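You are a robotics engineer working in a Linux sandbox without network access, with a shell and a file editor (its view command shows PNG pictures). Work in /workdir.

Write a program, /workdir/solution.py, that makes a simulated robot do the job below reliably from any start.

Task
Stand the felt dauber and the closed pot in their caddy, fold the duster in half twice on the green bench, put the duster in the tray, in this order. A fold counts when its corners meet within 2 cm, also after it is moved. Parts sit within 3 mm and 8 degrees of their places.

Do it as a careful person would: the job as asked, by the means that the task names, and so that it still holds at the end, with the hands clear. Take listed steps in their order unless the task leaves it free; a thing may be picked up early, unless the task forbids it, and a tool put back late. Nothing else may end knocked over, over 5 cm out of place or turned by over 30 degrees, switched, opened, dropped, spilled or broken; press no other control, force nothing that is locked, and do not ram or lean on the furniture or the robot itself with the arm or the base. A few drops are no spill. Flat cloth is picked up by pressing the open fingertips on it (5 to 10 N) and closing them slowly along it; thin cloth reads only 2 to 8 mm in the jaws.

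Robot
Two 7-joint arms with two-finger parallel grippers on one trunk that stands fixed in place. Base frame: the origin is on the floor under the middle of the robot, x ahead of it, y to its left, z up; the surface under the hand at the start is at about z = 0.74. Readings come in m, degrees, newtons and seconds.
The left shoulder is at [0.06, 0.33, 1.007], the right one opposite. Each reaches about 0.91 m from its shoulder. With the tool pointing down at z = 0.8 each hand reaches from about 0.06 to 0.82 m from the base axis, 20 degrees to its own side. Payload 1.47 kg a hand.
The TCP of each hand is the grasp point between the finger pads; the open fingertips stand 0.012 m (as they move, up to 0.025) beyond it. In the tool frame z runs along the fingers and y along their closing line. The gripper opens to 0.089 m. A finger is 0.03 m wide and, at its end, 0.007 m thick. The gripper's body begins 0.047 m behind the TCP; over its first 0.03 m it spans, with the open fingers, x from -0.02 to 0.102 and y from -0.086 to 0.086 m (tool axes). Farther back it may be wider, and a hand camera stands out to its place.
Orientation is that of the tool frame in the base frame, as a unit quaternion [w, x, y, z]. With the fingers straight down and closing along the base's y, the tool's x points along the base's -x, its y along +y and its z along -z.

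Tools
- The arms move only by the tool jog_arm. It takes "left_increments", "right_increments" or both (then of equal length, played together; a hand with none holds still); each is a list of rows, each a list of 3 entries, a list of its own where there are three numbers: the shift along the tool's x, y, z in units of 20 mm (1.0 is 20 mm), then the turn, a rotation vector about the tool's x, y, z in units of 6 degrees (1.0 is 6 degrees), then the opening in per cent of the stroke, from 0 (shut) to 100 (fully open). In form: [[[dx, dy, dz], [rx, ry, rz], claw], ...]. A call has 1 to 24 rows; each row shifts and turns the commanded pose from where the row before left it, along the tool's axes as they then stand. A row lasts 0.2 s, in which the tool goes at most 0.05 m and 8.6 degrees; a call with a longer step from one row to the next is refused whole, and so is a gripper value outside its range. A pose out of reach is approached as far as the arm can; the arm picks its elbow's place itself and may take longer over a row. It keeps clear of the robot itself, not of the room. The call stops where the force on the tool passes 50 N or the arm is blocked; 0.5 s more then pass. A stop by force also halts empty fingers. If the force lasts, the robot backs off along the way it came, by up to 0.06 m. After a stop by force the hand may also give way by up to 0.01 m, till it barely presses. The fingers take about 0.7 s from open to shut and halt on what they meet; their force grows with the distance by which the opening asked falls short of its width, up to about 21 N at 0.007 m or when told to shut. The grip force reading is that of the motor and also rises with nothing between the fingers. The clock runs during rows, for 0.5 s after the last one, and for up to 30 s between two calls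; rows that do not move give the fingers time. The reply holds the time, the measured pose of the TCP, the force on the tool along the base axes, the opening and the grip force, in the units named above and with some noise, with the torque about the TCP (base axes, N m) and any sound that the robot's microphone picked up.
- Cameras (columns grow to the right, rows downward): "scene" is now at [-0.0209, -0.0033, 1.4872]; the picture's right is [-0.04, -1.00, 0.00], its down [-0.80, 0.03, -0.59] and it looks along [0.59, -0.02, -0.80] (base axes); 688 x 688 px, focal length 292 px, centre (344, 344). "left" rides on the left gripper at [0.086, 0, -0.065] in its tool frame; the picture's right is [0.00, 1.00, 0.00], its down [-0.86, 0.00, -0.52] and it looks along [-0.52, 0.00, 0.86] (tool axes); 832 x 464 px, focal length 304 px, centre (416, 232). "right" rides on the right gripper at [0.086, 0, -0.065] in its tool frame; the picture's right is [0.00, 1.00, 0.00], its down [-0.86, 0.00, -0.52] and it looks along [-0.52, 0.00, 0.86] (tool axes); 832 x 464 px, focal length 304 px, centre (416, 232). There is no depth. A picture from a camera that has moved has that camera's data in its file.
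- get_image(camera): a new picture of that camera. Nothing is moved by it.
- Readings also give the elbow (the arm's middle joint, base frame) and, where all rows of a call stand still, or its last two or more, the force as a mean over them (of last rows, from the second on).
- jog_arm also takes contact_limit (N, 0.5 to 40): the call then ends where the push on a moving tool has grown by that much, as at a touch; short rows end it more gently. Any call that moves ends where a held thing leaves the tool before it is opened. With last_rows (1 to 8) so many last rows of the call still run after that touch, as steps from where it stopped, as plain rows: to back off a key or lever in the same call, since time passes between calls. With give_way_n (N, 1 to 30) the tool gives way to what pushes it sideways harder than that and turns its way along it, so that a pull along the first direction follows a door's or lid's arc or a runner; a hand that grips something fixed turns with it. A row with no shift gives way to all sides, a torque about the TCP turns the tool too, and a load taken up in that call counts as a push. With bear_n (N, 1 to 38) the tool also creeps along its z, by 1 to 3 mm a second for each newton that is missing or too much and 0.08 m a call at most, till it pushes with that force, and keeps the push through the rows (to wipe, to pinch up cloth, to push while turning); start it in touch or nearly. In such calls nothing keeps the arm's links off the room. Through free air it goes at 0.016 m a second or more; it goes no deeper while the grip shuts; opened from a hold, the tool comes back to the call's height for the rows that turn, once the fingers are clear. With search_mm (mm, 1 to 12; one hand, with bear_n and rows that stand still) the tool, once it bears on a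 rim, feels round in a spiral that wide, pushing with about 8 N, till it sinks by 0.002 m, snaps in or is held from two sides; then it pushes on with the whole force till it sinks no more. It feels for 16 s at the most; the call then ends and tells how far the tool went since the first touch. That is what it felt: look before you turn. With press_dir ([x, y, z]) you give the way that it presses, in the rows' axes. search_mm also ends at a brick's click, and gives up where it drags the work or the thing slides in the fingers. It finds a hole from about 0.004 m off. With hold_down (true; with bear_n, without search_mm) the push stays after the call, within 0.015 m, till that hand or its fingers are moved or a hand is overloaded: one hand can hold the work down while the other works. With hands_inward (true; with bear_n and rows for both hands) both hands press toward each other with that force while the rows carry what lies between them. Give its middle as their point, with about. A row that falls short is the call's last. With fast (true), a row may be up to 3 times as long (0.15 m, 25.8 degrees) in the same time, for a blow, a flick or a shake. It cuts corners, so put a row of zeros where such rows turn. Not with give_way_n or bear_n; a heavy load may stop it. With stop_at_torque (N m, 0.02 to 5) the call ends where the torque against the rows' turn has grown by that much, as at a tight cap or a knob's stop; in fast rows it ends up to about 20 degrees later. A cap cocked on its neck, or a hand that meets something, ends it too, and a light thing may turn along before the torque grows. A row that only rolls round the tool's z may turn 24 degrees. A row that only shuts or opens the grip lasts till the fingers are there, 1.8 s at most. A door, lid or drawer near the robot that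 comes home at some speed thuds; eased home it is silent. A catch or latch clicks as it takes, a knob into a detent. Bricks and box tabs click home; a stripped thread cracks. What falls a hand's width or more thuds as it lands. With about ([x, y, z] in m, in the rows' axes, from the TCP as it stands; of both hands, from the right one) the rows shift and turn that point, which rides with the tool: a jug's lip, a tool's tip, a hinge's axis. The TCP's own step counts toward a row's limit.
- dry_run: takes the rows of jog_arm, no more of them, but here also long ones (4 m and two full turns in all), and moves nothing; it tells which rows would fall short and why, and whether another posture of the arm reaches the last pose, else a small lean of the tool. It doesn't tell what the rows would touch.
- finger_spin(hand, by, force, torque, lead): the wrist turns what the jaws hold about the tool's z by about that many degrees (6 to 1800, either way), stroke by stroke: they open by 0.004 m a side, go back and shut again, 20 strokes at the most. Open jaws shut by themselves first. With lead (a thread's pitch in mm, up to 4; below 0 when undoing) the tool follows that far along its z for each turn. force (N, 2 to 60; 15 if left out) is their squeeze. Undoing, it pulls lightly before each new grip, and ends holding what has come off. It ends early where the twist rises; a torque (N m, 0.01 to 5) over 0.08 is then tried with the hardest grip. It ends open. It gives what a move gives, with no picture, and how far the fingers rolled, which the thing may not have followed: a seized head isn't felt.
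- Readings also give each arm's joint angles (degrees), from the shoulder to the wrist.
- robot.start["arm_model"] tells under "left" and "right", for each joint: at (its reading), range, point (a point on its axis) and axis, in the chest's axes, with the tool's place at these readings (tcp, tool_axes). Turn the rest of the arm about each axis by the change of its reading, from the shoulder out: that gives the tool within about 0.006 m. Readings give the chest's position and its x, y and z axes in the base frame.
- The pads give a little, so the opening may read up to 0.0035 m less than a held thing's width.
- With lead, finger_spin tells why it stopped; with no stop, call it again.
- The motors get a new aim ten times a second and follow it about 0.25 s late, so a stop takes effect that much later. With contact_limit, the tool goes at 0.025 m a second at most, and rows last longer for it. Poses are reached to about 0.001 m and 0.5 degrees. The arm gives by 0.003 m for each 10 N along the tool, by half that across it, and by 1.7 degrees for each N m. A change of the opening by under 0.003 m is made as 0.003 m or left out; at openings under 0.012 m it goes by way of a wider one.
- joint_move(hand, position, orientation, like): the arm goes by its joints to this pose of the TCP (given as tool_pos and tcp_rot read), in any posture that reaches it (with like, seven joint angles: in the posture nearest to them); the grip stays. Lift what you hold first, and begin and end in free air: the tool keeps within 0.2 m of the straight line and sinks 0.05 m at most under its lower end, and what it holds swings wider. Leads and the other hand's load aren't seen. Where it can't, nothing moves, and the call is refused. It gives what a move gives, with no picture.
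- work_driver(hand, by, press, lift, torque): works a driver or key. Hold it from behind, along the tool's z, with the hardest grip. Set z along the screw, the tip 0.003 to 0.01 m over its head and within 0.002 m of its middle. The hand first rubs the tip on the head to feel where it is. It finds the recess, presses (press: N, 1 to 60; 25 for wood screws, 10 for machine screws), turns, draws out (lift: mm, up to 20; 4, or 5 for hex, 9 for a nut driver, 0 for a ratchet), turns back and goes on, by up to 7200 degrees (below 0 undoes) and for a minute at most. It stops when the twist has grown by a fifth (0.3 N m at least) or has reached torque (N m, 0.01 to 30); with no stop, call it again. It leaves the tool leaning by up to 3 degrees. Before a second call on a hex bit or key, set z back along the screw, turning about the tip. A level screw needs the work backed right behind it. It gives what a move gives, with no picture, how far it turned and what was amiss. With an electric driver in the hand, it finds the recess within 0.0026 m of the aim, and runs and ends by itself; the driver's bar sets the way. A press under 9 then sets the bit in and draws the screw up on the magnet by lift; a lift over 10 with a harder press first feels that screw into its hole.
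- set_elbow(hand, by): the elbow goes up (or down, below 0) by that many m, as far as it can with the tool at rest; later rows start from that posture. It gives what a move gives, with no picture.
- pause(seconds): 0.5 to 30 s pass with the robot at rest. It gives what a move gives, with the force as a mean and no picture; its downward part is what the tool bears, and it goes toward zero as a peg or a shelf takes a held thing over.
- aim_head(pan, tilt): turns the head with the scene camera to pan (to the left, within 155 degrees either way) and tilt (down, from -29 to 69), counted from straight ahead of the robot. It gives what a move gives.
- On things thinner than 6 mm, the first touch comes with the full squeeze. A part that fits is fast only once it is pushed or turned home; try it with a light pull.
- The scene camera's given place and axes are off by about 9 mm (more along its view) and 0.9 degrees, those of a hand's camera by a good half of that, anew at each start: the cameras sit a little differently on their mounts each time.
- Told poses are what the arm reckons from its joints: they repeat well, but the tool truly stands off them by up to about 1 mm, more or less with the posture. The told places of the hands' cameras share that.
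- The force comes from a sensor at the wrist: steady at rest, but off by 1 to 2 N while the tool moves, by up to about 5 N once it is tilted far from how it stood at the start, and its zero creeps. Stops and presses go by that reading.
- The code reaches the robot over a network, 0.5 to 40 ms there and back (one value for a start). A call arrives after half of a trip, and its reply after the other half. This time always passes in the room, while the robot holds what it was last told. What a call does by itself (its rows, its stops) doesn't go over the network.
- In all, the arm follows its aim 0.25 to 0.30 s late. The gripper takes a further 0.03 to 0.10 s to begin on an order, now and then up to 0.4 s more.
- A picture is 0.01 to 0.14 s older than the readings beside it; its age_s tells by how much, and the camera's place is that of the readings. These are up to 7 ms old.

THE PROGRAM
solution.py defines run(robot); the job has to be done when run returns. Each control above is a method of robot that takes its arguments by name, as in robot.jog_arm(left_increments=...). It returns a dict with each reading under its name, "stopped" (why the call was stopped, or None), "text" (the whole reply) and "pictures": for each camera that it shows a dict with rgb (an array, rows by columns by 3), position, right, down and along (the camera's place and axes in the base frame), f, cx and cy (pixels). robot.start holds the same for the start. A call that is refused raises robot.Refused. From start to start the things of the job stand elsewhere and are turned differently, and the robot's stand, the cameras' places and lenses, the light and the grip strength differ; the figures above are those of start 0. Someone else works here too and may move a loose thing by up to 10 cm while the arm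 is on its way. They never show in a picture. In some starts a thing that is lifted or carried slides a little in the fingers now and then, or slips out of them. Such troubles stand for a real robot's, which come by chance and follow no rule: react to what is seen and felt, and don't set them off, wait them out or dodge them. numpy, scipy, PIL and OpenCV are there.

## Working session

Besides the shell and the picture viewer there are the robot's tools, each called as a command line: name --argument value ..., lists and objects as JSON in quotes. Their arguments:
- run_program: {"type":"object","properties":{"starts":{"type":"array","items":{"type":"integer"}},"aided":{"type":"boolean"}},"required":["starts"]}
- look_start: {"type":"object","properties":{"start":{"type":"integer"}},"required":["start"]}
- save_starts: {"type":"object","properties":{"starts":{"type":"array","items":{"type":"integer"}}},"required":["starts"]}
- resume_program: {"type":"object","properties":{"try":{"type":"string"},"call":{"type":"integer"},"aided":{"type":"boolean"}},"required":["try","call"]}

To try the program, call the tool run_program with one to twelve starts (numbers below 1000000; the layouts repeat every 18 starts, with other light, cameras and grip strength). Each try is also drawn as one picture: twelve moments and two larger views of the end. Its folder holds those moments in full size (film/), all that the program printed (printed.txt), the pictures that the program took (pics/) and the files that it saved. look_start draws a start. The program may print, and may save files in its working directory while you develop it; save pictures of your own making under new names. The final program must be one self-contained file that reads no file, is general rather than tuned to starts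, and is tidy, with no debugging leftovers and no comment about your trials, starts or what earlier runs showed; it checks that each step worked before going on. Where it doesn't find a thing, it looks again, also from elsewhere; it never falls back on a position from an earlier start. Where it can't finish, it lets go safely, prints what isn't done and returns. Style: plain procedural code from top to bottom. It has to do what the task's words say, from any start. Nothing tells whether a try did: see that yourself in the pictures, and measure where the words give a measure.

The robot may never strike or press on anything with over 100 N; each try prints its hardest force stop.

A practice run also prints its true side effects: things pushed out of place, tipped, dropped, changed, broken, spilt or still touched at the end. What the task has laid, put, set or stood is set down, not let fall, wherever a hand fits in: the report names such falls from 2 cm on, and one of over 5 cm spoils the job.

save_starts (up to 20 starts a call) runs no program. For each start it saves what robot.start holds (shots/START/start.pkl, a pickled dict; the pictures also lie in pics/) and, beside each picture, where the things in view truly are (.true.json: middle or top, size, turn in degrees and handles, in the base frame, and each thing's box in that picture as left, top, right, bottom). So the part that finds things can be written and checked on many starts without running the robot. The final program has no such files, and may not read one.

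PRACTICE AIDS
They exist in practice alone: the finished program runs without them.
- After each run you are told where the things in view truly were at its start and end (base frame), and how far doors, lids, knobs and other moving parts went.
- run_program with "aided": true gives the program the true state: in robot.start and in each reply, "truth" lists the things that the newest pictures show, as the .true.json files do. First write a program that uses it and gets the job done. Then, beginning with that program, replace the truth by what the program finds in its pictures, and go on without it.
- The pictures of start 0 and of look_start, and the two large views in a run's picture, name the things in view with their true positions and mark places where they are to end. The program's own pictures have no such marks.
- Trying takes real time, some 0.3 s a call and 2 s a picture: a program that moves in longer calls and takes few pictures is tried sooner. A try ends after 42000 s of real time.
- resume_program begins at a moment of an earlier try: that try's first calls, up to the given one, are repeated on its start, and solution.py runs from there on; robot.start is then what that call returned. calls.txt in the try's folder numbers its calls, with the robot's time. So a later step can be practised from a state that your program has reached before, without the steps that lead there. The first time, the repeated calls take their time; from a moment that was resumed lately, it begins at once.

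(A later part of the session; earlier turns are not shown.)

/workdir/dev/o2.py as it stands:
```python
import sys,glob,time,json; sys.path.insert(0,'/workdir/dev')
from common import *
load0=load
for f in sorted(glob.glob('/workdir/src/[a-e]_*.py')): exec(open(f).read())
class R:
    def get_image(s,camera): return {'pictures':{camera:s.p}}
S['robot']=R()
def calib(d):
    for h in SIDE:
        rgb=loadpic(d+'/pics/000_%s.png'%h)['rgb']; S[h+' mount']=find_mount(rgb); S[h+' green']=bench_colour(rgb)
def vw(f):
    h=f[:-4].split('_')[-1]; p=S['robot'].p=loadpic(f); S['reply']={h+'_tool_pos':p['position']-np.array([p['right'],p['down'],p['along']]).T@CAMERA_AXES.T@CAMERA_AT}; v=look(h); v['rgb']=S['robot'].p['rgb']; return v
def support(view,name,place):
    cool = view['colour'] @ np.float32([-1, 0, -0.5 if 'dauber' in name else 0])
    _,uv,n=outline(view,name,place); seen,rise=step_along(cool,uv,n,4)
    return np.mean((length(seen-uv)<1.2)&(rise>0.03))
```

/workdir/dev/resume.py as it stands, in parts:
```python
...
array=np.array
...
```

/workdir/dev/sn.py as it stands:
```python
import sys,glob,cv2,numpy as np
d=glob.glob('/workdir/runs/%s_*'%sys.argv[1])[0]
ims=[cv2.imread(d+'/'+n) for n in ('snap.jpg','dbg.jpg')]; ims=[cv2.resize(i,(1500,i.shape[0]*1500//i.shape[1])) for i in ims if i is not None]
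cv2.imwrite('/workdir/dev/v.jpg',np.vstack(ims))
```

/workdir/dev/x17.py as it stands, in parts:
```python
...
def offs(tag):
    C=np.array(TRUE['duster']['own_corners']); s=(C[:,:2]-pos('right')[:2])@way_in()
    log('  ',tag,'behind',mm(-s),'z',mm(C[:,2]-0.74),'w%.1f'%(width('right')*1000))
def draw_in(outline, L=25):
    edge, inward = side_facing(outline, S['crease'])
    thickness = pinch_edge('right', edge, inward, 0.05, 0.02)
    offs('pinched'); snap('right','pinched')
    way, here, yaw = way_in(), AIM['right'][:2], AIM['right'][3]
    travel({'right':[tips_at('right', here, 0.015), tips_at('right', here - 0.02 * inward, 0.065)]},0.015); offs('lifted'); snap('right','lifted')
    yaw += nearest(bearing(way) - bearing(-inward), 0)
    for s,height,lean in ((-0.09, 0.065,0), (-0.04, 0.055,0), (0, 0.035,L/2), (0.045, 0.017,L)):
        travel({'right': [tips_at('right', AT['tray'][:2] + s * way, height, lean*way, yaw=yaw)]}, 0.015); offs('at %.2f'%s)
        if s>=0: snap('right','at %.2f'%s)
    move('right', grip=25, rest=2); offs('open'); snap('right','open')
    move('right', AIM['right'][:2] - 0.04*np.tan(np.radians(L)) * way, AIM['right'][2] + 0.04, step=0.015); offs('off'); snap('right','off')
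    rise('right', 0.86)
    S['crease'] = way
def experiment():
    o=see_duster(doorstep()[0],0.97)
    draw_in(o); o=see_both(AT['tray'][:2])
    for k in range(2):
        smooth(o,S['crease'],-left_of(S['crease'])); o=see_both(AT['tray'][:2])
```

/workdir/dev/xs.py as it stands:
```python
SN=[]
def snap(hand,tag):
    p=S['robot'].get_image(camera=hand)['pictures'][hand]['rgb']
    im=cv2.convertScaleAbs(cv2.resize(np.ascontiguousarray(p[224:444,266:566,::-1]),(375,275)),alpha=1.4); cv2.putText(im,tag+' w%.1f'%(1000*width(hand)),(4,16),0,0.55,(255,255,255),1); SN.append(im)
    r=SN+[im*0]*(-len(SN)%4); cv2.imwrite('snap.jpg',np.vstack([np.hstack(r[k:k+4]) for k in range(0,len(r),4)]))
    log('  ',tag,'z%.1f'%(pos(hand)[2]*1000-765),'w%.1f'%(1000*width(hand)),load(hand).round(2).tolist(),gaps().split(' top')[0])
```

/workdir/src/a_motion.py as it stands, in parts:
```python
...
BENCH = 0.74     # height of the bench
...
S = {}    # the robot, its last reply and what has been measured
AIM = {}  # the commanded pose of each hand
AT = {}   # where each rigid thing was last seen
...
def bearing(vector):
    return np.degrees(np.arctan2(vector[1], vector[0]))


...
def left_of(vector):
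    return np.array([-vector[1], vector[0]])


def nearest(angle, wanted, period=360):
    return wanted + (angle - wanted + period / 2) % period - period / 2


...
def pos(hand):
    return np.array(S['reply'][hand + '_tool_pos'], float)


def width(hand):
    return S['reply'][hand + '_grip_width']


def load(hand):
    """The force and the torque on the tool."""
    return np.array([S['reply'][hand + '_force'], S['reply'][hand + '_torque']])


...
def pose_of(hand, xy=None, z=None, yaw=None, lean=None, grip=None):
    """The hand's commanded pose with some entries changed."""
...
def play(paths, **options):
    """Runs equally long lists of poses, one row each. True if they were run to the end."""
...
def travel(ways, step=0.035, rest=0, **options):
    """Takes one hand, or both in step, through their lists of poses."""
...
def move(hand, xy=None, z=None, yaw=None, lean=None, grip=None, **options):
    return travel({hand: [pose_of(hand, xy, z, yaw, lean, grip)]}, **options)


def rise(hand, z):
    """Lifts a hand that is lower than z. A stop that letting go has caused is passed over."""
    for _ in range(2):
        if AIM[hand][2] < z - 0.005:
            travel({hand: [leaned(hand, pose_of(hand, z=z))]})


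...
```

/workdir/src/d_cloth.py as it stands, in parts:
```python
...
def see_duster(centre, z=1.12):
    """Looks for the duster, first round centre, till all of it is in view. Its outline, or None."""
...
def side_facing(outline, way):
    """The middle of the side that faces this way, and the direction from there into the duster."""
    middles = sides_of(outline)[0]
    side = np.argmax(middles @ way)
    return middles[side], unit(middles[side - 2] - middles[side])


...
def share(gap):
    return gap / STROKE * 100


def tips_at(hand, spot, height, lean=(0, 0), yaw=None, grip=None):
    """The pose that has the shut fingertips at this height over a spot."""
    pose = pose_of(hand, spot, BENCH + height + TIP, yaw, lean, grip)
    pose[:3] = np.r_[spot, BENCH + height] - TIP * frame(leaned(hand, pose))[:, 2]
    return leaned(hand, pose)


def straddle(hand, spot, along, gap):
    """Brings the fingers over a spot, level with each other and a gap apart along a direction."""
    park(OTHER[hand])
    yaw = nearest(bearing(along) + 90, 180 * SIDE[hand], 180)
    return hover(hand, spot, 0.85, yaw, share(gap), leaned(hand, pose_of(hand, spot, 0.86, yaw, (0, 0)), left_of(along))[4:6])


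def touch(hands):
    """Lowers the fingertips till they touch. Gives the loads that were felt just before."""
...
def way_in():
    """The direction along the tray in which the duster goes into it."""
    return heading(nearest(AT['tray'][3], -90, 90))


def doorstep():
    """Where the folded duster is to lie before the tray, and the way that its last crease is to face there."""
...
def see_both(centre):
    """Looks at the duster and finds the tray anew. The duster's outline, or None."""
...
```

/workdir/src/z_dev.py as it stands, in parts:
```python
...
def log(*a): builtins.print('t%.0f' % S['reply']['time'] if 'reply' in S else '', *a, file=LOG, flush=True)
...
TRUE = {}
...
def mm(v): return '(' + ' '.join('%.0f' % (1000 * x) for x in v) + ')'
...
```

```bash
cd /workdir; python3 dev/sn.py 079; grep "behind\|T A\|pinch" runs/079*/log.txt | grep -v "\[\[" | cut -c1-110
```

```text
t395 T A0.26 158x158 s5 st1,2 gap 12 top 14 (742 186 11)(738 191 1)(741 188 6)(738 193 7)
t416  pinch_edge True d50 w7.6>7.6 gap 9
t416    pinched behind (109 113 111 116) z (7 1 3 3) w7.6
t418    lifted behind (93 103 100 104) z (8 1 5 6) w3.2
t420    at -0.09 behind (96 111 105 109) z (8 1 5 7) w3.2
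t421    at -0.04 behind (102 126 112 116) z (12 1 2 3) w3.2
t422    at 0.00 behind (89 93 90 90) z (26 50 34 41) w3.2
t423    at 0.04 behind (98 128 111 115) z (13 6 9 10) w3.2
t426    open behind (102 129 112 117) z (12 6 8 10) w22.3
t427    off behind (85 113 95 100) z (12 6 9 10) w22.3
t434 T A0.28 163x165 s60 
t451 T A0.27 162x164 s18 st23,8 gap 25 top 34 (702 -34 13)(698 -11 5)(698 -25 10)(693 -18 12)
t470 T A0.28 163x164 s13 st24,2 gap 22 top 33 (701 -31 14)(698 -11 6)(697 -23 12)(692 -15 15)
```

View /workdir/dev/v.jpg

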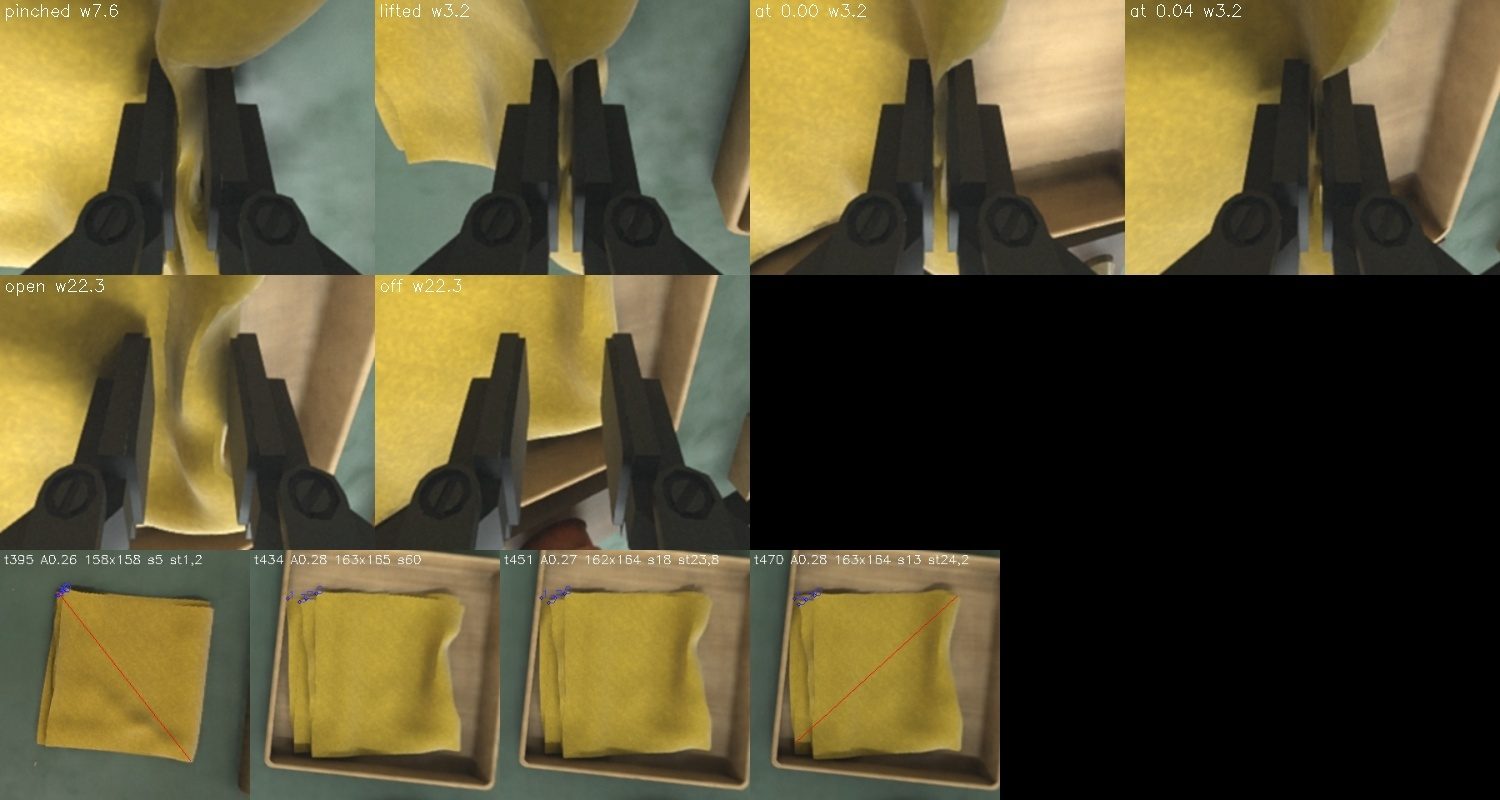

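```bash
cd /workdir/dev; python3 - <<'E'
s=open('x17.py').read()
s=s.replace("((-0.09, 0.065,0), (-0.04, 0.055,0), (0, 0.035,L/2), (0.045, 0.017,L))","((-0.09, 0.065,0), (-0.04, 0.055,0), (0.03,0.04,0), (0.075, 0.03,0), (0.05,0.022,0),(0.025, 0.018,0))").replace("if s>=0:","if s>=0.07 or height<0.025:").replace("L=25","L=10")
open('x18.py','w').write(s)
E
python3 resume.py 073_start69 7 x18.py
```

```text
['228 393.1 s get_image\n']
```

resume_program --try "073_start69" --call 228 --aided true

```text
start 69: the program ran to its end; ended at 473 s after 60 calls; force stops 0; side effects: none; picture: runs/080_start69/film.png
truly, at the start (base frame, m): caddy middle [0.438, -0.146, 0.748], turned -92.0 degrees; turned pot middle [0.386, 0.039, 0.759], turned -133.0 degrees; turned lid middle [0.35, -0.149, 0.756], turned -88.0 degrees; felt dauber middle [0.357, -0.258, 0.767], turned -164.0 degrees; duster middle [0.46, 0.248, 0.757], its own corners [[0.49, 0.302, 0.741], [0.559, 0.223, 0.763], [0.369, 0.167, 0.741], [0.426, 0.317, 0.741]], 28% lying open; green bench top [0.64, -0.27, 0.74], turned 180.0 degrees; tray top [0.633, -0.104, 0.745], turned -96.0 degrees; maple pillar middle [0.412, -0.323, 0.822], turned -90.0 degrees; maple pillar middle [0.412, -0.371, 0.822], turned -90.0 degrees; red candle middle [0.358, -0.323, 0.78], turned -90.0 degrees; maple pillar middle [0.412, -0.419, 0.822], turned -90.0 degrees; red candle middle [0.358, -0.371, 0.78], turned -90.0 degrees; pillar rack middle [0.385, -0.395, 0.752], turned -90.0 degrees; red candle middle [0.358, -0.419, 0.78], turned -90.0 degrees; maple pillar middle [0.412, -0.467, 0.822], turned -90.0 degrees; tray middle [0.633, -0.104, 0.755], turned -96.0 degrees
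truly, at the end (base frame, m): caddy middle [0.438, -0.145, 0.748], turned -92.0 degrees; turned pot middle [0.44, -0.116, 0.763], turned -136.0 degrees; turned lid middle [0.439, -0.116, 0.79], turned -88.0 degrees; felt dauber middle [0.437, -0.187, 0.771], turned -165.0 degrees; duster middle [0.644, -0.125, 0.749], its own corners [[0.734, -0.091, 0.765], [0.729, -0.076, 0.747], [0.729, -0.069, 0.747], [0.733, -0.066, 0.748]], 26% lying open; green bench top [0.64, -0.27, 0.74], turned 180.0 degrees; tray top [0.633, -0.104, 0.745], turned -96.0 degrees; tray middle [0.633, -0.104, 0.755], turned -96.0 degrees; red tape gun middle [0.504, 0.5, 0.769], turned 0.0 degrees; postal carton back bottom flap middle [0.391, 0.7, 0.751], turned to 0.0 degrees (shut 90.0, open 0.0); postal carton back wall middle [0.48, 0.7, 0.751], turned to 178.0 degrees (shut 90.0, open 0.0); maple pillar middle [0.412, -0.323, 0.822], turned -90.0 degrees; postal carton back top flap middle [0.569, 0.7, 0.751], turned to 0.0 degrees (shut 90.0, open 0.0); vane wheel middle [0.578, -0.38, 0.763], turned -90.0 degrees; maple pillar middle [0.412, -0.371, 0.822], turned -90.0 degrees; red candle middle [0.358, -0.323, 0.78], turned -90.0 degrees
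truly, parts that move: postal carton back bottom flap turns from 90 (shut) to 0 (open) degrees: 0 at the start, 0 to 0 on the way, 0 at the end; postal carton back wall turns from 90 (shut) to 0 (open) degrees: 178 at the start, 178 to 178 on the way, 178 at the end; postal carton back top flap turns from 90 (shut) to 0 (open) degrees: 0 at the start, 0 to 0 on the way, 0 at the end; postal carton front bottom flap turns from 90 (shut) to 0 (open) degrees: 0 at the start, 0 to 0 on the way, 0 at the end; postal carton left bottom flap turns from 90 (shut) to 0 (open) degrees: 0 at the start, 0 to 0 on the way, 0 at the end
```

```bash
cd /workdir; python3 dev/sn.py 080; grep "behind\|T A\|pinch" runs/080*/log.txt | grep -v "\[\[" | cut -c1-110
```

```text
t395 T A0.26 158x158 s5 st1,2 gap 12 top 14 (742 186 11)(738 191 1)(741 188 6)(738 193 7)
t416  pinch_edge True d50 w3.9>3.9 gap 13
t416    pinched behind (84 92 89 93) z (9 1 5 5) w3.9
t418    lifted behind (57 70 68 73) z (4 1 1 2) w3.7
t420    at -0.09 behind (62 76 74 78) z (5 1 2 2) w3.7
t421    at -0.04 behind (74 82 85 87) z (27 9 16 16) w3.7
t423    at 0.03 behind (71 93 88 90) z (12 6 9 10) w3.7
t424    at 0.07 behind (71 94 88 89) z (12 6 9 10) w3.7
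t425    at 0.05 behind (73 87 85 90) z (10 6 7 7) w3.7
t426    at 0.03 behind (76 89 88 92) z (10 6 7 7) w3.7
t427    open behind (77 89 88 92) z (9 6 6 7) w22.3
t428    off behind (69 81 80 85) z (11 6 7 7) w22.3
t435 T A0.27 158x165 s6 st10,1 gap 18 top 31 (732 -62 11)(721 -49 6)(721 -50 7)(725 -46 7)
t454 T A0.26 155x164 s12 st10,1 gap 18 top 26 (734 -59 11)(724 -47 6)(724 -46 7)(728 -42 7)
t473 T A0.28 158x165 s14 st16,0 gap 30 top 35 (734 -91 25)(729 -76 7)(729 -69 7)(733 -66 8)
```

View /workdir/dev/v.jpg

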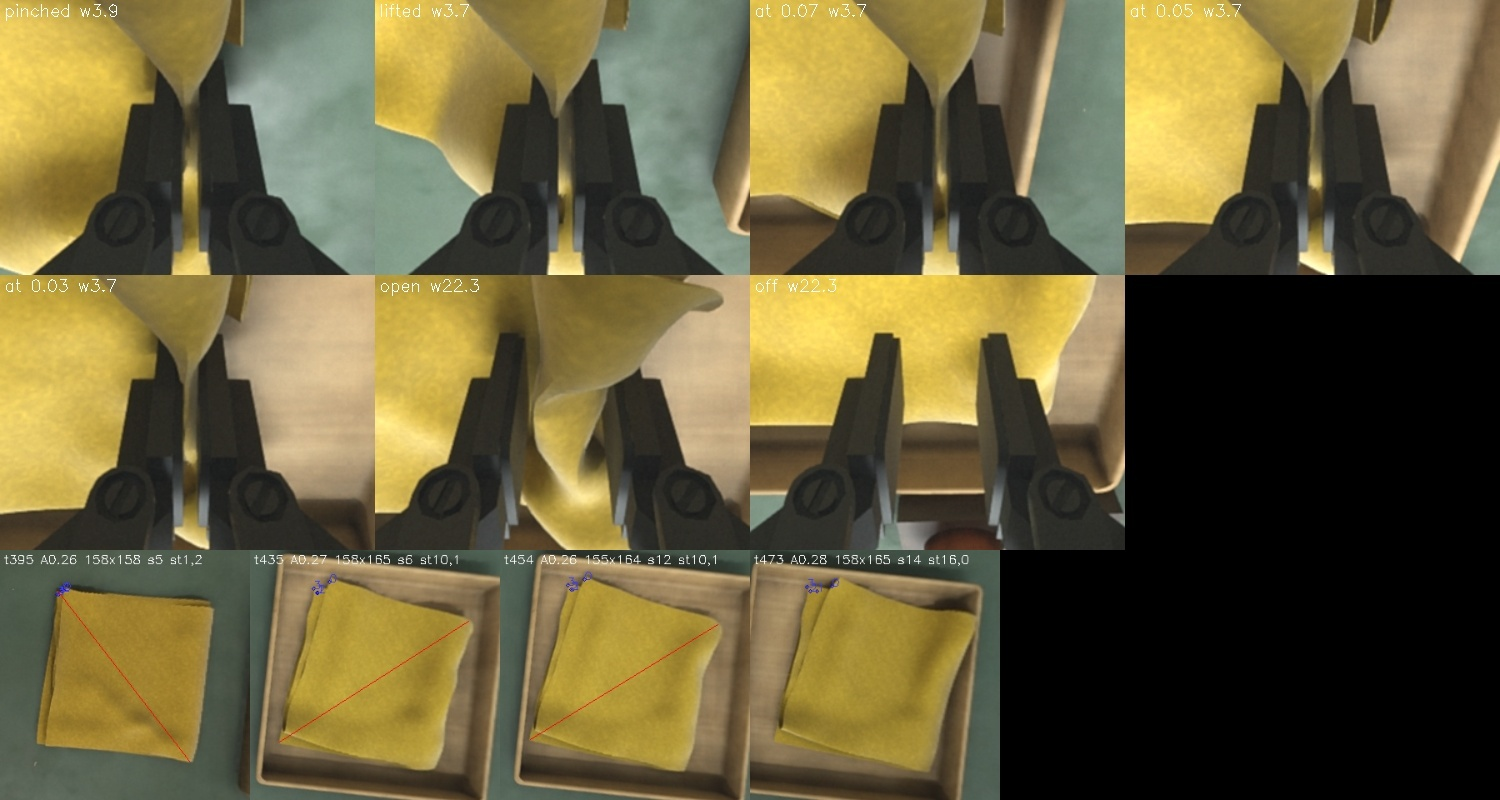

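```bash
cd /workdir/dev; python3 - <<'E'
s=open('x18.py').read()
s=s.replace("(0.075, 0.03,0), (0.05,0.022,0),(0.025, 0.018,0))","(0.065, 0.03,0), (0.03,0.022,0),(0.015, 0.018,0),(0.0, 0.018,0))").replace("if s>=0.07 or height<0.025:","if s in (0.065,0.0):")
s=s[:s.index("    for k in range(2):")]
s=s.replace("log('  ',tag,'behind'","log('  ',tag,'wall',mm((C[:,:2]-AT['tray'][:2])@way_in()+0.1),'behind'")
open('x19.py','w').write(s)
E
python3 resume.py 073_start69 7 x19.py
```

```text
['228 393.1 s get_image\n']
```

resume_program --try "073_start69" --call 228 --aided true

```text
start 69: the program ran to its end; ended at 437 s after 36 calls; force stops 0; side effects: none; picture: runs/081_start69/film.png
truly, at the start (base frame, m): caddy middle [0.438, -0.146, 0.748], turned -92.0 degrees; turned pot middle [0.386, 0.039, 0.759], turned -133.0 degrees; turned lid middle [0.35, -0.149, 0.756], turned -88.0 degrees; felt dauber middle [0.357, -0.258, 0.767], turned -164.0 degrees; duster middle [0.46, 0.248, 0.757], its own corners [[0.49, 0.302, 0.741], [0.559, 0.223, 0.763], [0.369, 0.167, 0.741], [0.426, 0.317, 0.741]], 28% lying open; green bench top [0.64, -0.27, 0.74], turned 180.0 degrees; tray top [0.633, -0.104, 0.745], turned -96.0 degrees; maple pillar middle [0.412, -0.323, 0.822], turned -90.0 degrees; maple pillar middle [0.412, -0.371, 0.822], turned -90.0 degrees; red candle middle [0.358, -0.323, 0.78], turned -90.0 degrees; maple pillar middle [0.412, -0.419, 0.822], turned -90.0 degrees; red candle middle [0.358, -0.371, 0.78], turned -90.0 degrees; pillar rack middle [0.385, -0.395, 0.752], turned -90.0 degrees; red candle middle [0.358, -0.419, 0.78], turned -90.0 degrees; maple pillar middle [0.412, -0.467, 0.822], turned -90.0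 degrees; tray middle [0.633, -0.104, 0.755], turned -96.0 degrees
truly, at the end (base frame, m): caddy middle [0.438, -0.145, 0.748], turned -92.0 degrees; turned pot middle [0.44, -0.116, 0.763], turned -136.0 degrees; turned lid middle [0.439, -0.116, 0.79], turned -88.0 degrees; felt dauber middle [0.437, -0.187, 0.771], turned -165.0 degrees; duster middle [0.624, -0.074, 0.753], its own corners [[0.713, -0.054, 0.748], [0.696, -0.011, 0.746], [0.698, -0.011, 0.756], [0.687, -0.01, 0.758]], 23% lying open; green bench top [0.64, -0.27, 0.74], turned 180.0 degrees; tray top [0.633, -0.104, 0.745], turned -96.0 degrees; tray middle [0.633, -0.104, 0.755], turned -96.0 degrees; red tape gun middle [0.504, 0.5, 0.769], turned 0.0 degrees; postal carton back bottom flap middle [0.391, 0.7, 0.751], turned to 0.0 degrees (shut 90.0, open 0.0); postal carton back wall middle [0.48, 0.7, 0.751], turned to 178.0 degrees (shut 90.0, open 0.0); maple pillar middle [0.412, -0.323, 0.822], turned -90.0 degrees; postal carton back top flap middle [0.569, 0.7, 0.751], turned to 0.0 degrees (shut 90.0, open 0.0); vane wheel middle [0.578, -0.38, 0.763], turned -90.0 degrees; maple pillar middle [0.412, -0.371, 0.822], turned -90.0 degrees; red candle middle [0.358, -0.323, 0.78], turned -90.0 degrees
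truly, parts that move: postal carton back bottom flap turns from 90 (shut) to 0 (open) degrees: 0 at the start, 0 to 0 on the way, 0 at the end; postal carton back wall turns from 90 (shut) to 0 (open) degrees: 178 at the start, 178 to 178 on the way, 178 at the end; postal carton back top flap turns from 90 (shut) to 0 (open) degrees: 0 at the start, 0 to 0 on the way, 0 at the end; postal carton front bottom flap turns from 90 (shut) to 0 (open) degrees: 0 at the start, 0 to 0 on the way, 0 at the end; postal carton left bottom flap turns from 90 (shut) to 0 (open) degrees: 0 at the start, 0 to 0 on the way, 0 at the end
```

```bash
cd /workdir; python3 dev/sn.py 081; grep "behind\|T A\|pinch" runs/081*/log.txt | grep -v "\[\[" | cut -c1-110
```

```text
t395 T A0.26 158x158 s5 st1,2 gap 12 top 14 (742 186 11)(738 191 1)(741 188 6)(738 193 7)
t418  pinch_edge True d50 w9.9>9.9 gap 9
t418    pinched wall (-208 -212 -210 -215) behind (107 111 109 114) z (7 1 3 3) w9.9
t419    lifted wall (-160 -202 -200 -201) behind (81 122 121 122) z (7 1 7 8) w9.7
t421    at -0.09 wall (-79 -128 -126 -124) behind (88 137 136 133) z (6 1 7 8) w9.7
t422    at -0.04 wall (-41 -88 -87 -85) behind (100 148 146 144) z (13 1 5 6) w9.7
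t424    at 0.03 wall (27 2 5 9) behind (102 127 125 120) z (9 36 37 43) w9.7
t425    at 0.07 wall (59 6 8 14) behind (105 159 157 151) z (9 6 13 19) w9.7
t426    at 0.03 wall (40 1 2 2) behind (89 128 127 128) z (8 6 17 18) w9.7
t427    at 0.01 wall (40 1 1 1) behind (74 113 114 113) z (6 6 16 18) w9.7
t428    at 0.00 wall (42 1 1 1) behind (58 99 99 99) z (8 6 16 18) w9.7
t429    open wall (42 1 1 1) behind (57 98 98 98) z (8 6 16 18) w22.3
t431    off wall (42 1 1 1) behind (50 91 91 91) z (8 6 16 18) w22.3
t437 T A0.25 89x145 s92 
```

View /workdir/dev/v.jpg

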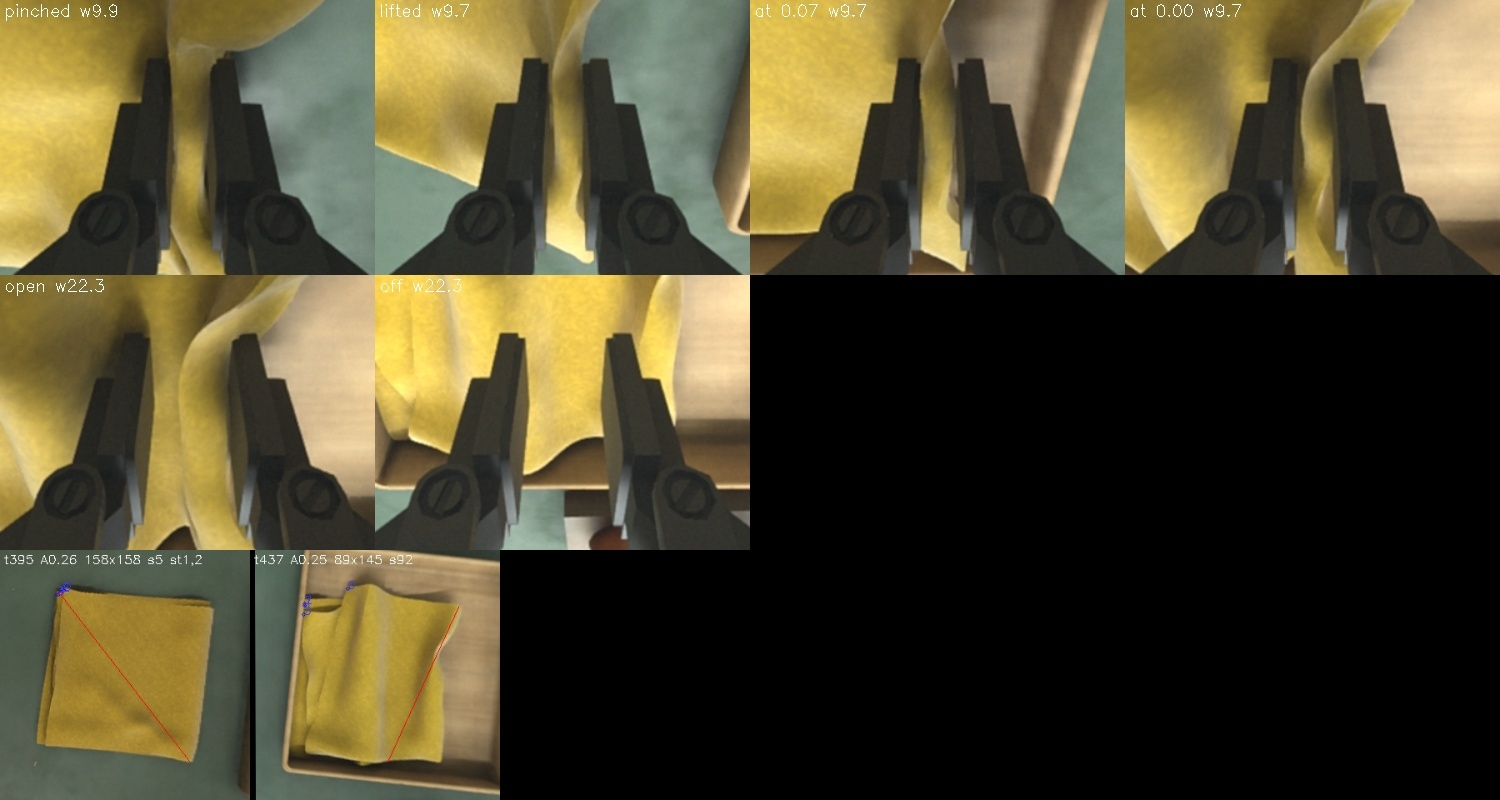

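```bash
cd /workdir/dev; cat xs.py > x20.py; cat >> x20.py <<'E'
def offs(tag):
    C=np.array(TRUE['duster']['own_corners']); s=(C[:,:2]-pos('right')[:2])
    log('  ',tag,'behind',mm(-s@way_in()),'aside',mm(s@left_of(way_in())),'z',mm(C[:,2]-0.74),'w%.1f'%(width('right')*1000))
def draw_in(outline, gap=0.05, d=0.012):
    edge, inward = side_facing(outline, S['crease'])
    straddle('right', edge + d * inward, left_of(inward), gap)
    log('lean', AIM['right'][3:6].round())
    touch(['right']); offs('touch'); snap('right','touch')
    play({'right': [pose_of('right', grip=share(gap) * part) for part in np.r_[1, 1, 1, np.linspace(1, 0, 8), 0, 0]]}, bear_n=9)
    offs('pinched'); snap('right','pinched')
    way, here, yaw = way_in(), AIM['right'][:2], AIM['right'][3]
    travel({'right':[tips_at('right', here, 0.015), tips_at('right', here - 0.02 * inward, 0.065)]},0.015); offs('lifted'); snap('right','lifted')
    yaw += nearest(bearing(way) - bearing(-inward), 0)
    for s,height in ((-0.09, 0.065), (-0.04, 0.055), (0.02, 0.04), (0.065, 0.022)):
        travel({'right': [tips_at('right', AT['tray'][:2] + s * way, height, yaw=yaw)]}, 0.015); offs('at %.2f'%s)
    snap('right','landed')
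    move('right', z=BENCH + 0.008, step=0.005, contact_limit=3)
    play({'right': [pose_of('right', grip=share(gap) * part) for part in np.r_[0, 0, np.linspace(0, 1, 8), 1]]}, bear_n=6)
    offs('open'); snap('right','open')
    rise('right', 0.86); offs('off')
    S['crease'] = way
def experiment():
    o=see_duster(doorstep()[0],0.97)
    draw_in(o); o=see_both(AT['tray'][:2])
E
python3 resume.py 073_start69 7 x20.py
```

```text
['228 393.1 s get_image\n']
```

resume_program --try "073_start69" --call 228 --aided true

```text
start 69: the program ran to its end; ended at 439 s after 27 calls; force stops 0; side effects: none; picture: runs/082_start69/film.png
truly, at the start (base frame, m): caddy middle [0.438, -0.146, 0.748], turned -92.0 degrees; turned pot middle [0.386, 0.039, 0.759], turned -133.0 degrees; turned lid middle [0.35, -0.149, 0.756], turned -88.0 degrees; felt dauber middle [0.357, -0.258, 0.767], turned -164.0 degrees; duster middle [0.46, 0.248, 0.757], its own corners [[0.49, 0.302, 0.741], [0.559, 0.223, 0.763], [0.369, 0.167, 0.741], [0.426, 0.317, 0.741]], 28% lying open; green bench top [0.64, -0.27, 0.74], turned 180.0 degrees; tray top [0.633, -0.104, 0.745], turned -96.0 degrees; maple pillar middle [0.412, -0.323, 0.822], turned -90.0 degrees; maple pillar middle [0.412, -0.371, 0.822], turned -90.0 degrees; red candle middle [0.358, -0.323, 0.78], turned -90.0 degrees; maple pillar middle [0.412, -0.419, 0.822], turned -90.0 degrees; red candle middle [0.358, -0.371, 0.78], turned -90.0 degrees; pillar rack middle [0.385, -0.395, 0.752], turned -90.0 degrees; red candle middle [0.358, -0.419, 0.78], turned -90.0 degrees; maple pillar middle [0.412, -0.467, 0.822], turned -90.0 degrees; tray middle [0.633, -0.104, 0.755], turned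 -96.0 degrees
truly, at the end (base frame, m): caddy middle [0.438, -0.145, 0.748], turned -92.0 degrees; turned pot middle [0.44, -0.116, 0.763], turned -136.0 degrees; turned lid middle [0.439, -0.116, 0.79], turned -88.0 degrees; felt dauber middle [0.437, -0.187, 0.771], turned -165.0 degrees; duster middle [0.634, -0.104, 0.749], its own corners [[0.729, -0.087, 0.746], [0.698, -0.024, 0.746], [0.701, -0.025, 0.751], [0.7, -0.019, 0.754]], 27% lying open; green bench top [0.64, -0.27, 0.74], turned 180.0 degrees; tray top [0.633, -0.104, 0.745], turned -96.0 degrees; tray middle [0.633, -0.104, 0.755], turned -96.0 degrees; red tape gun middle [0.504, 0.5, 0.769], turned 0.0 degrees; postal carton back bottom flap middle [0.391, 0.7, 0.751], turned to 0.0 degrees (shut 90.0, open 0.0); postal carton back wall middle [0.48, 0.7, 0.751], turned to 178.0 degrees (shut 90.0, open 0.0); maple pillar middle [0.412, -0.323, 0.822], turned -90.0 degrees; postal carton back top flap middle [0.569, 0.7, 0.751], turned to 0.0 degrees (shut 90.0, open 0.0); vane wheel middle [0.578, -0.38, 0.763], turned -90.0 degrees; maple pillar middle [0.412, -0.371, 0.822], turned -90.0 degrees; red candle middle [0.358, -0.323, 0.78], turned -90.0 degrees
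truly, parts that move: postal carton back bottom flap turns from 90 (shut) to 0 (open) degrees: 0 at the start, 0 to 0 on the way, 0 at the end; postal carton back wall turns from 90 (shut) to 0 (open) degrees: 178 at the start, 178 to 178 on the way, 178 at the end; postal carton back top flap turns from 90 (shut) to 0 (open) degrees: 0 at the start, 0 to 0 on the way, 0 at the end; postal carton front bottom flap turns from 90 (shut) to 0 (open) degrees: 0 at the start, 0 to 0 on the way, 0 at the end; postal carton left bottom flap turns from 90 (shut) to 0 (open) degrees: 0 at the start, 0 to 0 on the way, 0 at the end
```

```bash
cd /workdir; python3 dev/sn.py 082; grep "behind\|T A\|lean\|STOP" runs/082*/log.txt | grep -v "\[\[" | cut -c1-110
```

```text
t395 T A0.26 158x158 s5 st1,2 gap 12 top 14 (742 186 11)(738 191 1)(741 188 6)(738 193 7)
t406 lean [-97.   0.   4.]
t410    touch behind (137 142 140 145) aside (75 71 74 71) z (10 1 6 7) w49.9
t418    pinched behind (129 142 140 145) aside (76 69 73 69) z (9 1 5 5) w8.7
t420    lifted behind (83 132 131 135) aside (93 69 71 69) z (7 1 6 9) w1.6
t421    at -0.09 behind (75 133 131 136) aside (97 72 74 71) z (6 1 7 9) w1.6
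t422    at -0.04 behind (86 143 143 148) aside (97 60 62 58) z (21 1 2 5) w1.6
t424    at 0.02 behind (91 119 117 109) aside (100 66 68 63) z (6 37 37 48) w1.6
t426    at 0.07 behind (94 152 151 157) aside (98 57 59 57) z (6 6 11 15) w1.6
t435    open behind (90 151 151 156) aside (92 55 58 56) z (6 6 11 14) w49.9
t437    off behind (92 152 151 157) aside (95 57 60 59) z (6 6 11 14) w49.9
t439 T A0.27 159x162 s27 st0,9 gap 74 top 36 (729 -87 6)(698 -24 6)(701 -25 11)(700 -19 14)
```

View /workdir/dev/v.jpg

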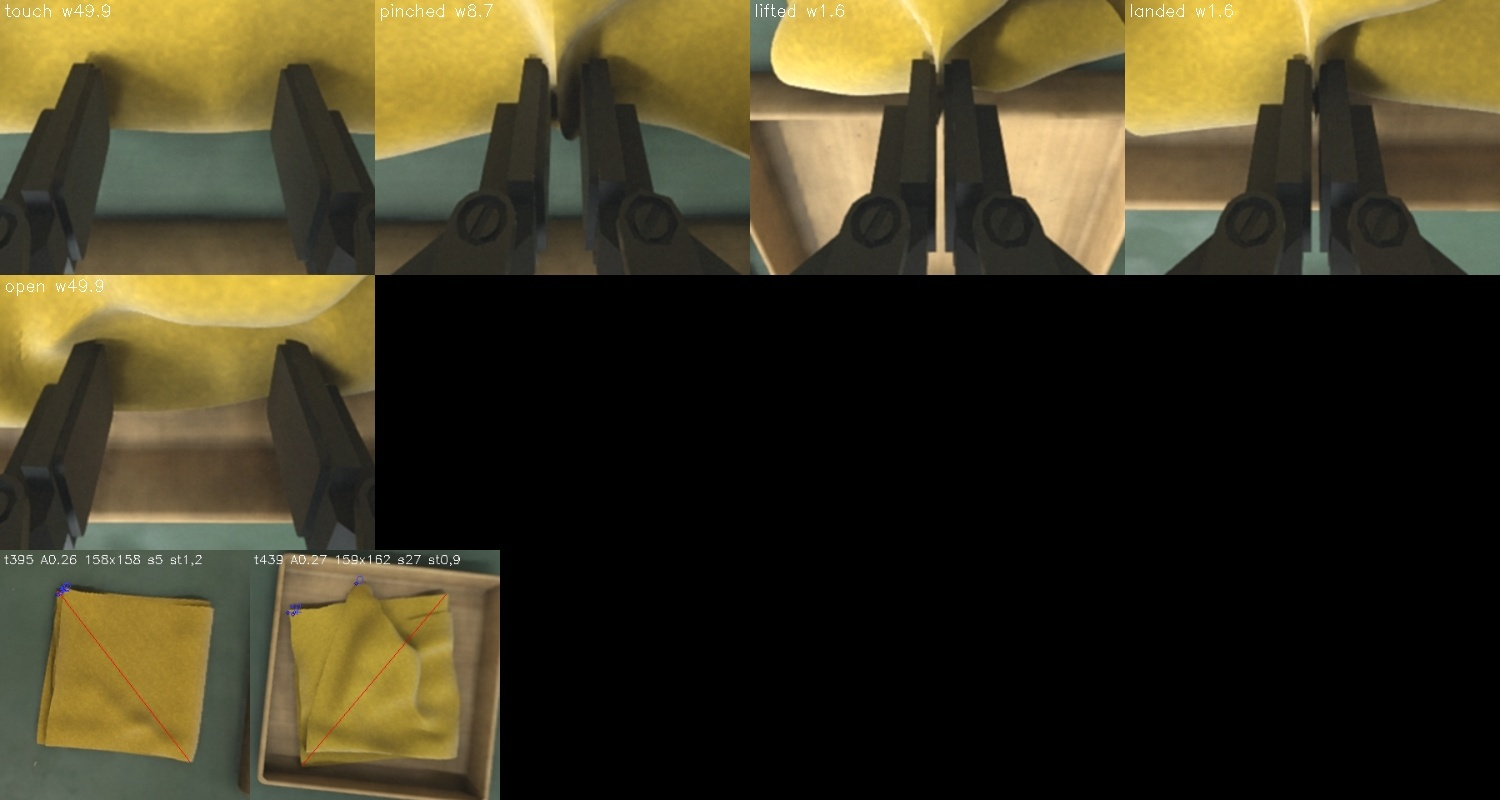

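```bash
cd /workdir/dev; sed -i 's/gap=0.05, d=0.012/gap=0.055, d=-0.001/' x20.py; python3 resume.py 073_start69 7 x20.py
```

```text
['228 393.1 s get_image\n']
```

resume_program --try "073_start69" --call 228 --aided true

```text
start 69: the program ran to its end; ended at 445 s after 34 calls; force stops 0; side effects: none; picture: runs/083_start69/film.png
truly, at the start (base frame, m): caddy middle [0.438, -0.146, 0.748], turned -92.0 degrees; turned pot middle [0.386, 0.039, 0.759], turned -133.0 degrees; turned lid middle [0.35, -0.149, 0.756], turned -88.0 degrees; felt dauber middle [0.357, -0.258, 0.767], turned -164.0 degrees; duster middle [0.46, 0.248, 0.757], its own corners [[0.49, 0.302, 0.741], [0.559, 0.223, 0.763], [0.369, 0.167, 0.741], [0.426, 0.317, 0.741]], 28% lying open; green bench top [0.64, -0.27, 0.74], turned 180.0 degrees; tray top [0.633, -0.104, 0.745], turned -96.0 degrees; maple pillar middle [0.412, -0.323, 0.822], turned -90.0 degrees; maple pillar middle [0.412, -0.371, 0.822], turned -90.0 degrees; red candle middle [0.358, -0.323, 0.78], turned -90.0 degrees; maple pillar middle [0.412, -0.419, 0.822], turned -90.0 degrees; red candle middle [0.358, -0.371, 0.78], turned -90.0 degrees; pillar rack middle [0.385, -0.395, 0.752], turned -90.0 degrees; red candle middle [0.358, -0.419, 0.78], turned -90.0 degrees; maple pillar middle [0.412, -0.467, 0.822], turned -90.0 degrees; tray middle [0.633, -0.104, 0.755], turned -96.0 degrees
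truly, at the end (base frame, m): caddy middle [0.438, -0.145, 0.748], turned -92.0 degrees; turned pot middle [0.44, -0.116, 0.763], turned -136.0 degrees; turned lid middle [0.439, -0.116, 0.79], turned -88.0 degrees; felt dauber middle [0.437, -0.187, 0.771], turned -165.0 degrees; duster middle [0.659, 0.107, 0.743], its own corners [[0.742, 0.163, 0.751], [0.732, 0.179, 0.741], [0.734, 0.177, 0.745], [0.732, 0.182, 0.746]], 25% lying open; green bench top [0.64, -0.27, 0.74], turned 180.0 degrees; tray top [0.633, -0.104, 0.745], turned -96.0 degrees; maple pillar middle [0.412, -0.467, 0.822], turned -90.0 degrees; fan shaft middle [0.358, -0.734, 0.825], turned -90.0 degrees; maple pillar middle [0.412, -0.419, 0.822], turned -90.0 degrees; turned tree middle [0.358, -0.546, 0.783], turned -90.0 degrees; turned tree middle [0.358, -0.593, 0.783], turned -90.0 degrees; turned tree middle [0.358, -0.64, 0.783], turned -90.0 degrees; red candle middle [0.358, -0.467, 0.78], turned -90.0 degrees; maple pillar middle [0.412, -0.371, 0.822], turned -90.0 degrees; turned tree middle [0.358, -0.687, 0.783], turned -90.0 degrees
truly, parts that move: postal carton back bottom flap turns from 90 (shut) to 0 (open) degrees: 0 at the start, 0 to 0 on the way, 0 at the end; postal carton back wall turns from 90 (shut) to 0 (open) degrees: 178 at the start, 178 to 178 on the way, 178 at the end; postal carton back top flap turns from 90 (shut) to 0 (open) degrees: 0 at the start, 0 to 0 on the way, 0 at the end; postal carton front bottom flap turns from 90 (shut) to 0 (open) degrees: 0 at the start, 0 to 0 on the way, 0 at the end; postal carton left bottom flap turns from 90 (shut) to 0 (open) degrees: 0 at the start, 0 to 0 on the way, 0 at the end
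```

```bash
cd /workdir; python3 dev/sn.py 083; grep "behind\|T A\|lean\|STOP" runs/083*/log.txt | grep -v "\[\[" | cut -c1-110
```

```text
t395 T A0.26 158x158 s5 st1,2 gap 12 top 14 (742 186 11)(738 191 1)(741 188 6)(738 193 7)
t406 lean [-97.   0.   1.]
t410    touch behind (150 154 153 157) aside (75 71 74 72) z (10 1 6 7) w54.7
t419    pinched behind (133 152 149 154) aside (81 69 71 69) z (9 1 5 6) w8.7
t419   STOP jog_arm stopped in row 5 (right hand): the held thing left the tool; the commanded pose is now the
t420    lifted behind (147 162 160 165) aside (78 67 69 66) z (11 1 5 6) w0.0
t422    at -0.09 behind (186 201 199 204) aside (81 69 71 69) z (11 1 5 6) w0.0
t423    at -0.04 behind (237 252 250 255) aside (81 69 72 69) z (11 1 5 6) w0.0
t424    at 0.02 behind (296 311 309 314) aside (81 69 71 69) z (11 1 5 6) w0.0
t426    at 0.07 behind (342 357 355 360) aside (81 69 71 69) z (11 1 5 6) w0.0
t430    open behind (341 356 354 359) aside (80 68 71 68) z (11 1 5 6) w55.2
t432    off behind (342 357 355 360) aside (80 69 71 68) z (11 1 5 6) w54.5
t445 T A0.27 159x161 s8 st1,1 gap 22 top 20 (742 163 11)(732 179 1)(734 177 5)(732 182 6)
```

View /workdir/dev/v.jpg

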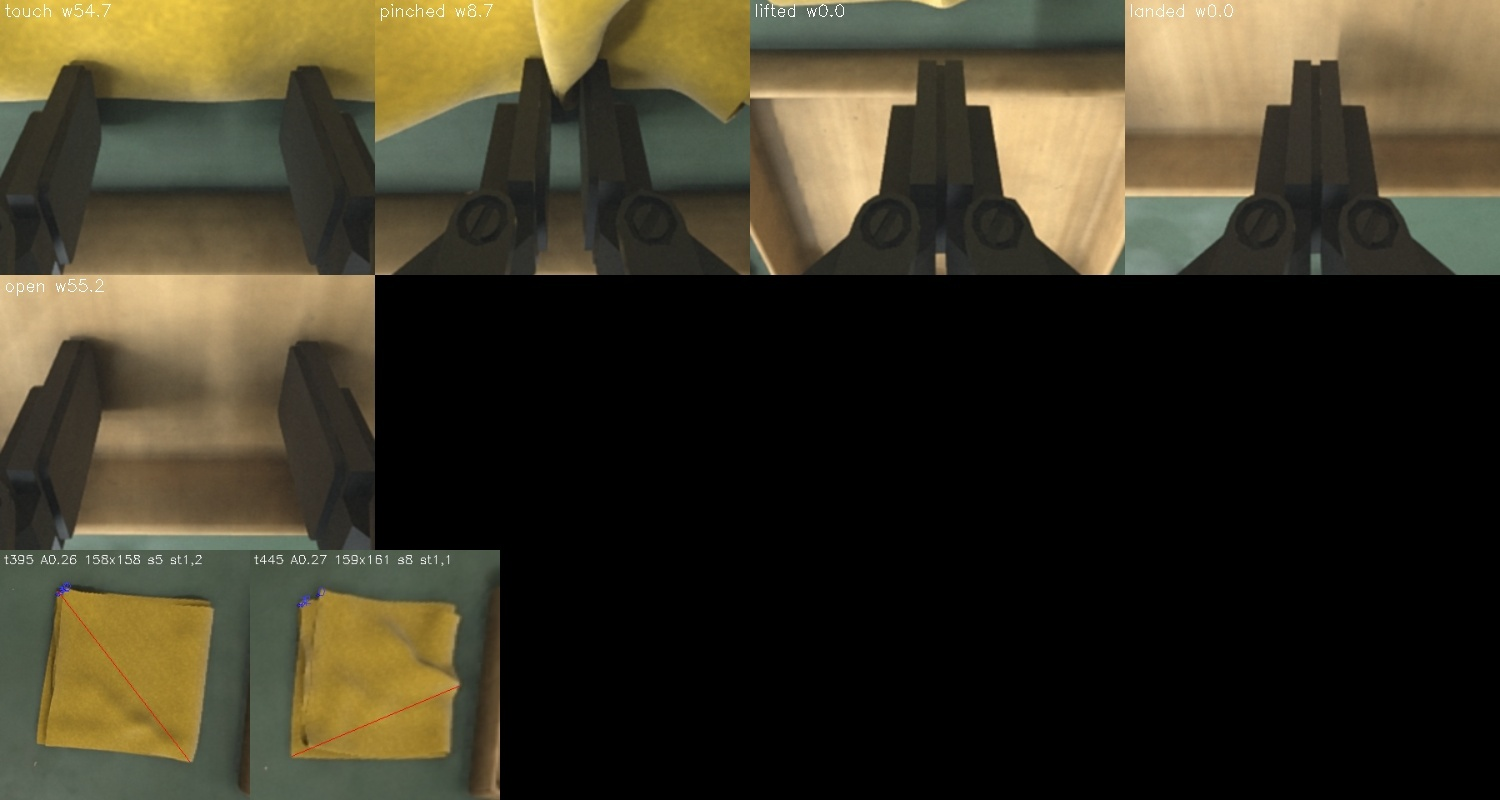

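```bash
cd /workdir/dev; cat xs.py > x21.py; cat >> x21.py <<'E'
def offs(tag):
    C=np.array(TRUE['duster']['own_corners']); s=(C[:,:2]-AT['tray'][:2])
    log('  ',tag,'behind',mm(0.1+s@way_in()),'aside',mm(0.1-s@left_of(way_in())),'z',mm(C[:,2]-0.74), 'F',load('right')[0])
def jog(N, side):
    way=way_in(); C=np.array(TRUE['duster']['own_corners'])[:,:2]; top=C[np.argmax(C@way)]
    spot=top+0.025*way-0.03*left_of(way)
    goal=AT['tray'][:2]-0.072*way+(0.067 if side else (spot-AT['tray'][:2])@left_of(way))*left_of(way)
    straddle('right',spot,way,0); touch(['right']); offs('touch'); snap('right','touch')
    play({'right':[AIM['right']]*3},bear_n=N)
    move('right',(spot+goal)/2,step=0.006,bear_n=N); offs('half'); snap('right','half')
    move('right',goal,step=0.006,bear_n=N); offs('end'); snap('right','end')
    rise('right',0.86); offs('off')
def experiment():
    o=see_both(AT['tray'][:2]); offs('start')
    jog(3,False); o=see_both(AT['tray'][:2])
    jog(3,True); o=see_both(AT['tray'][:2])
E
python3 resume.py 073_start69 8 x21.py
```

```text
['247 428.4 s get_image\n']
```

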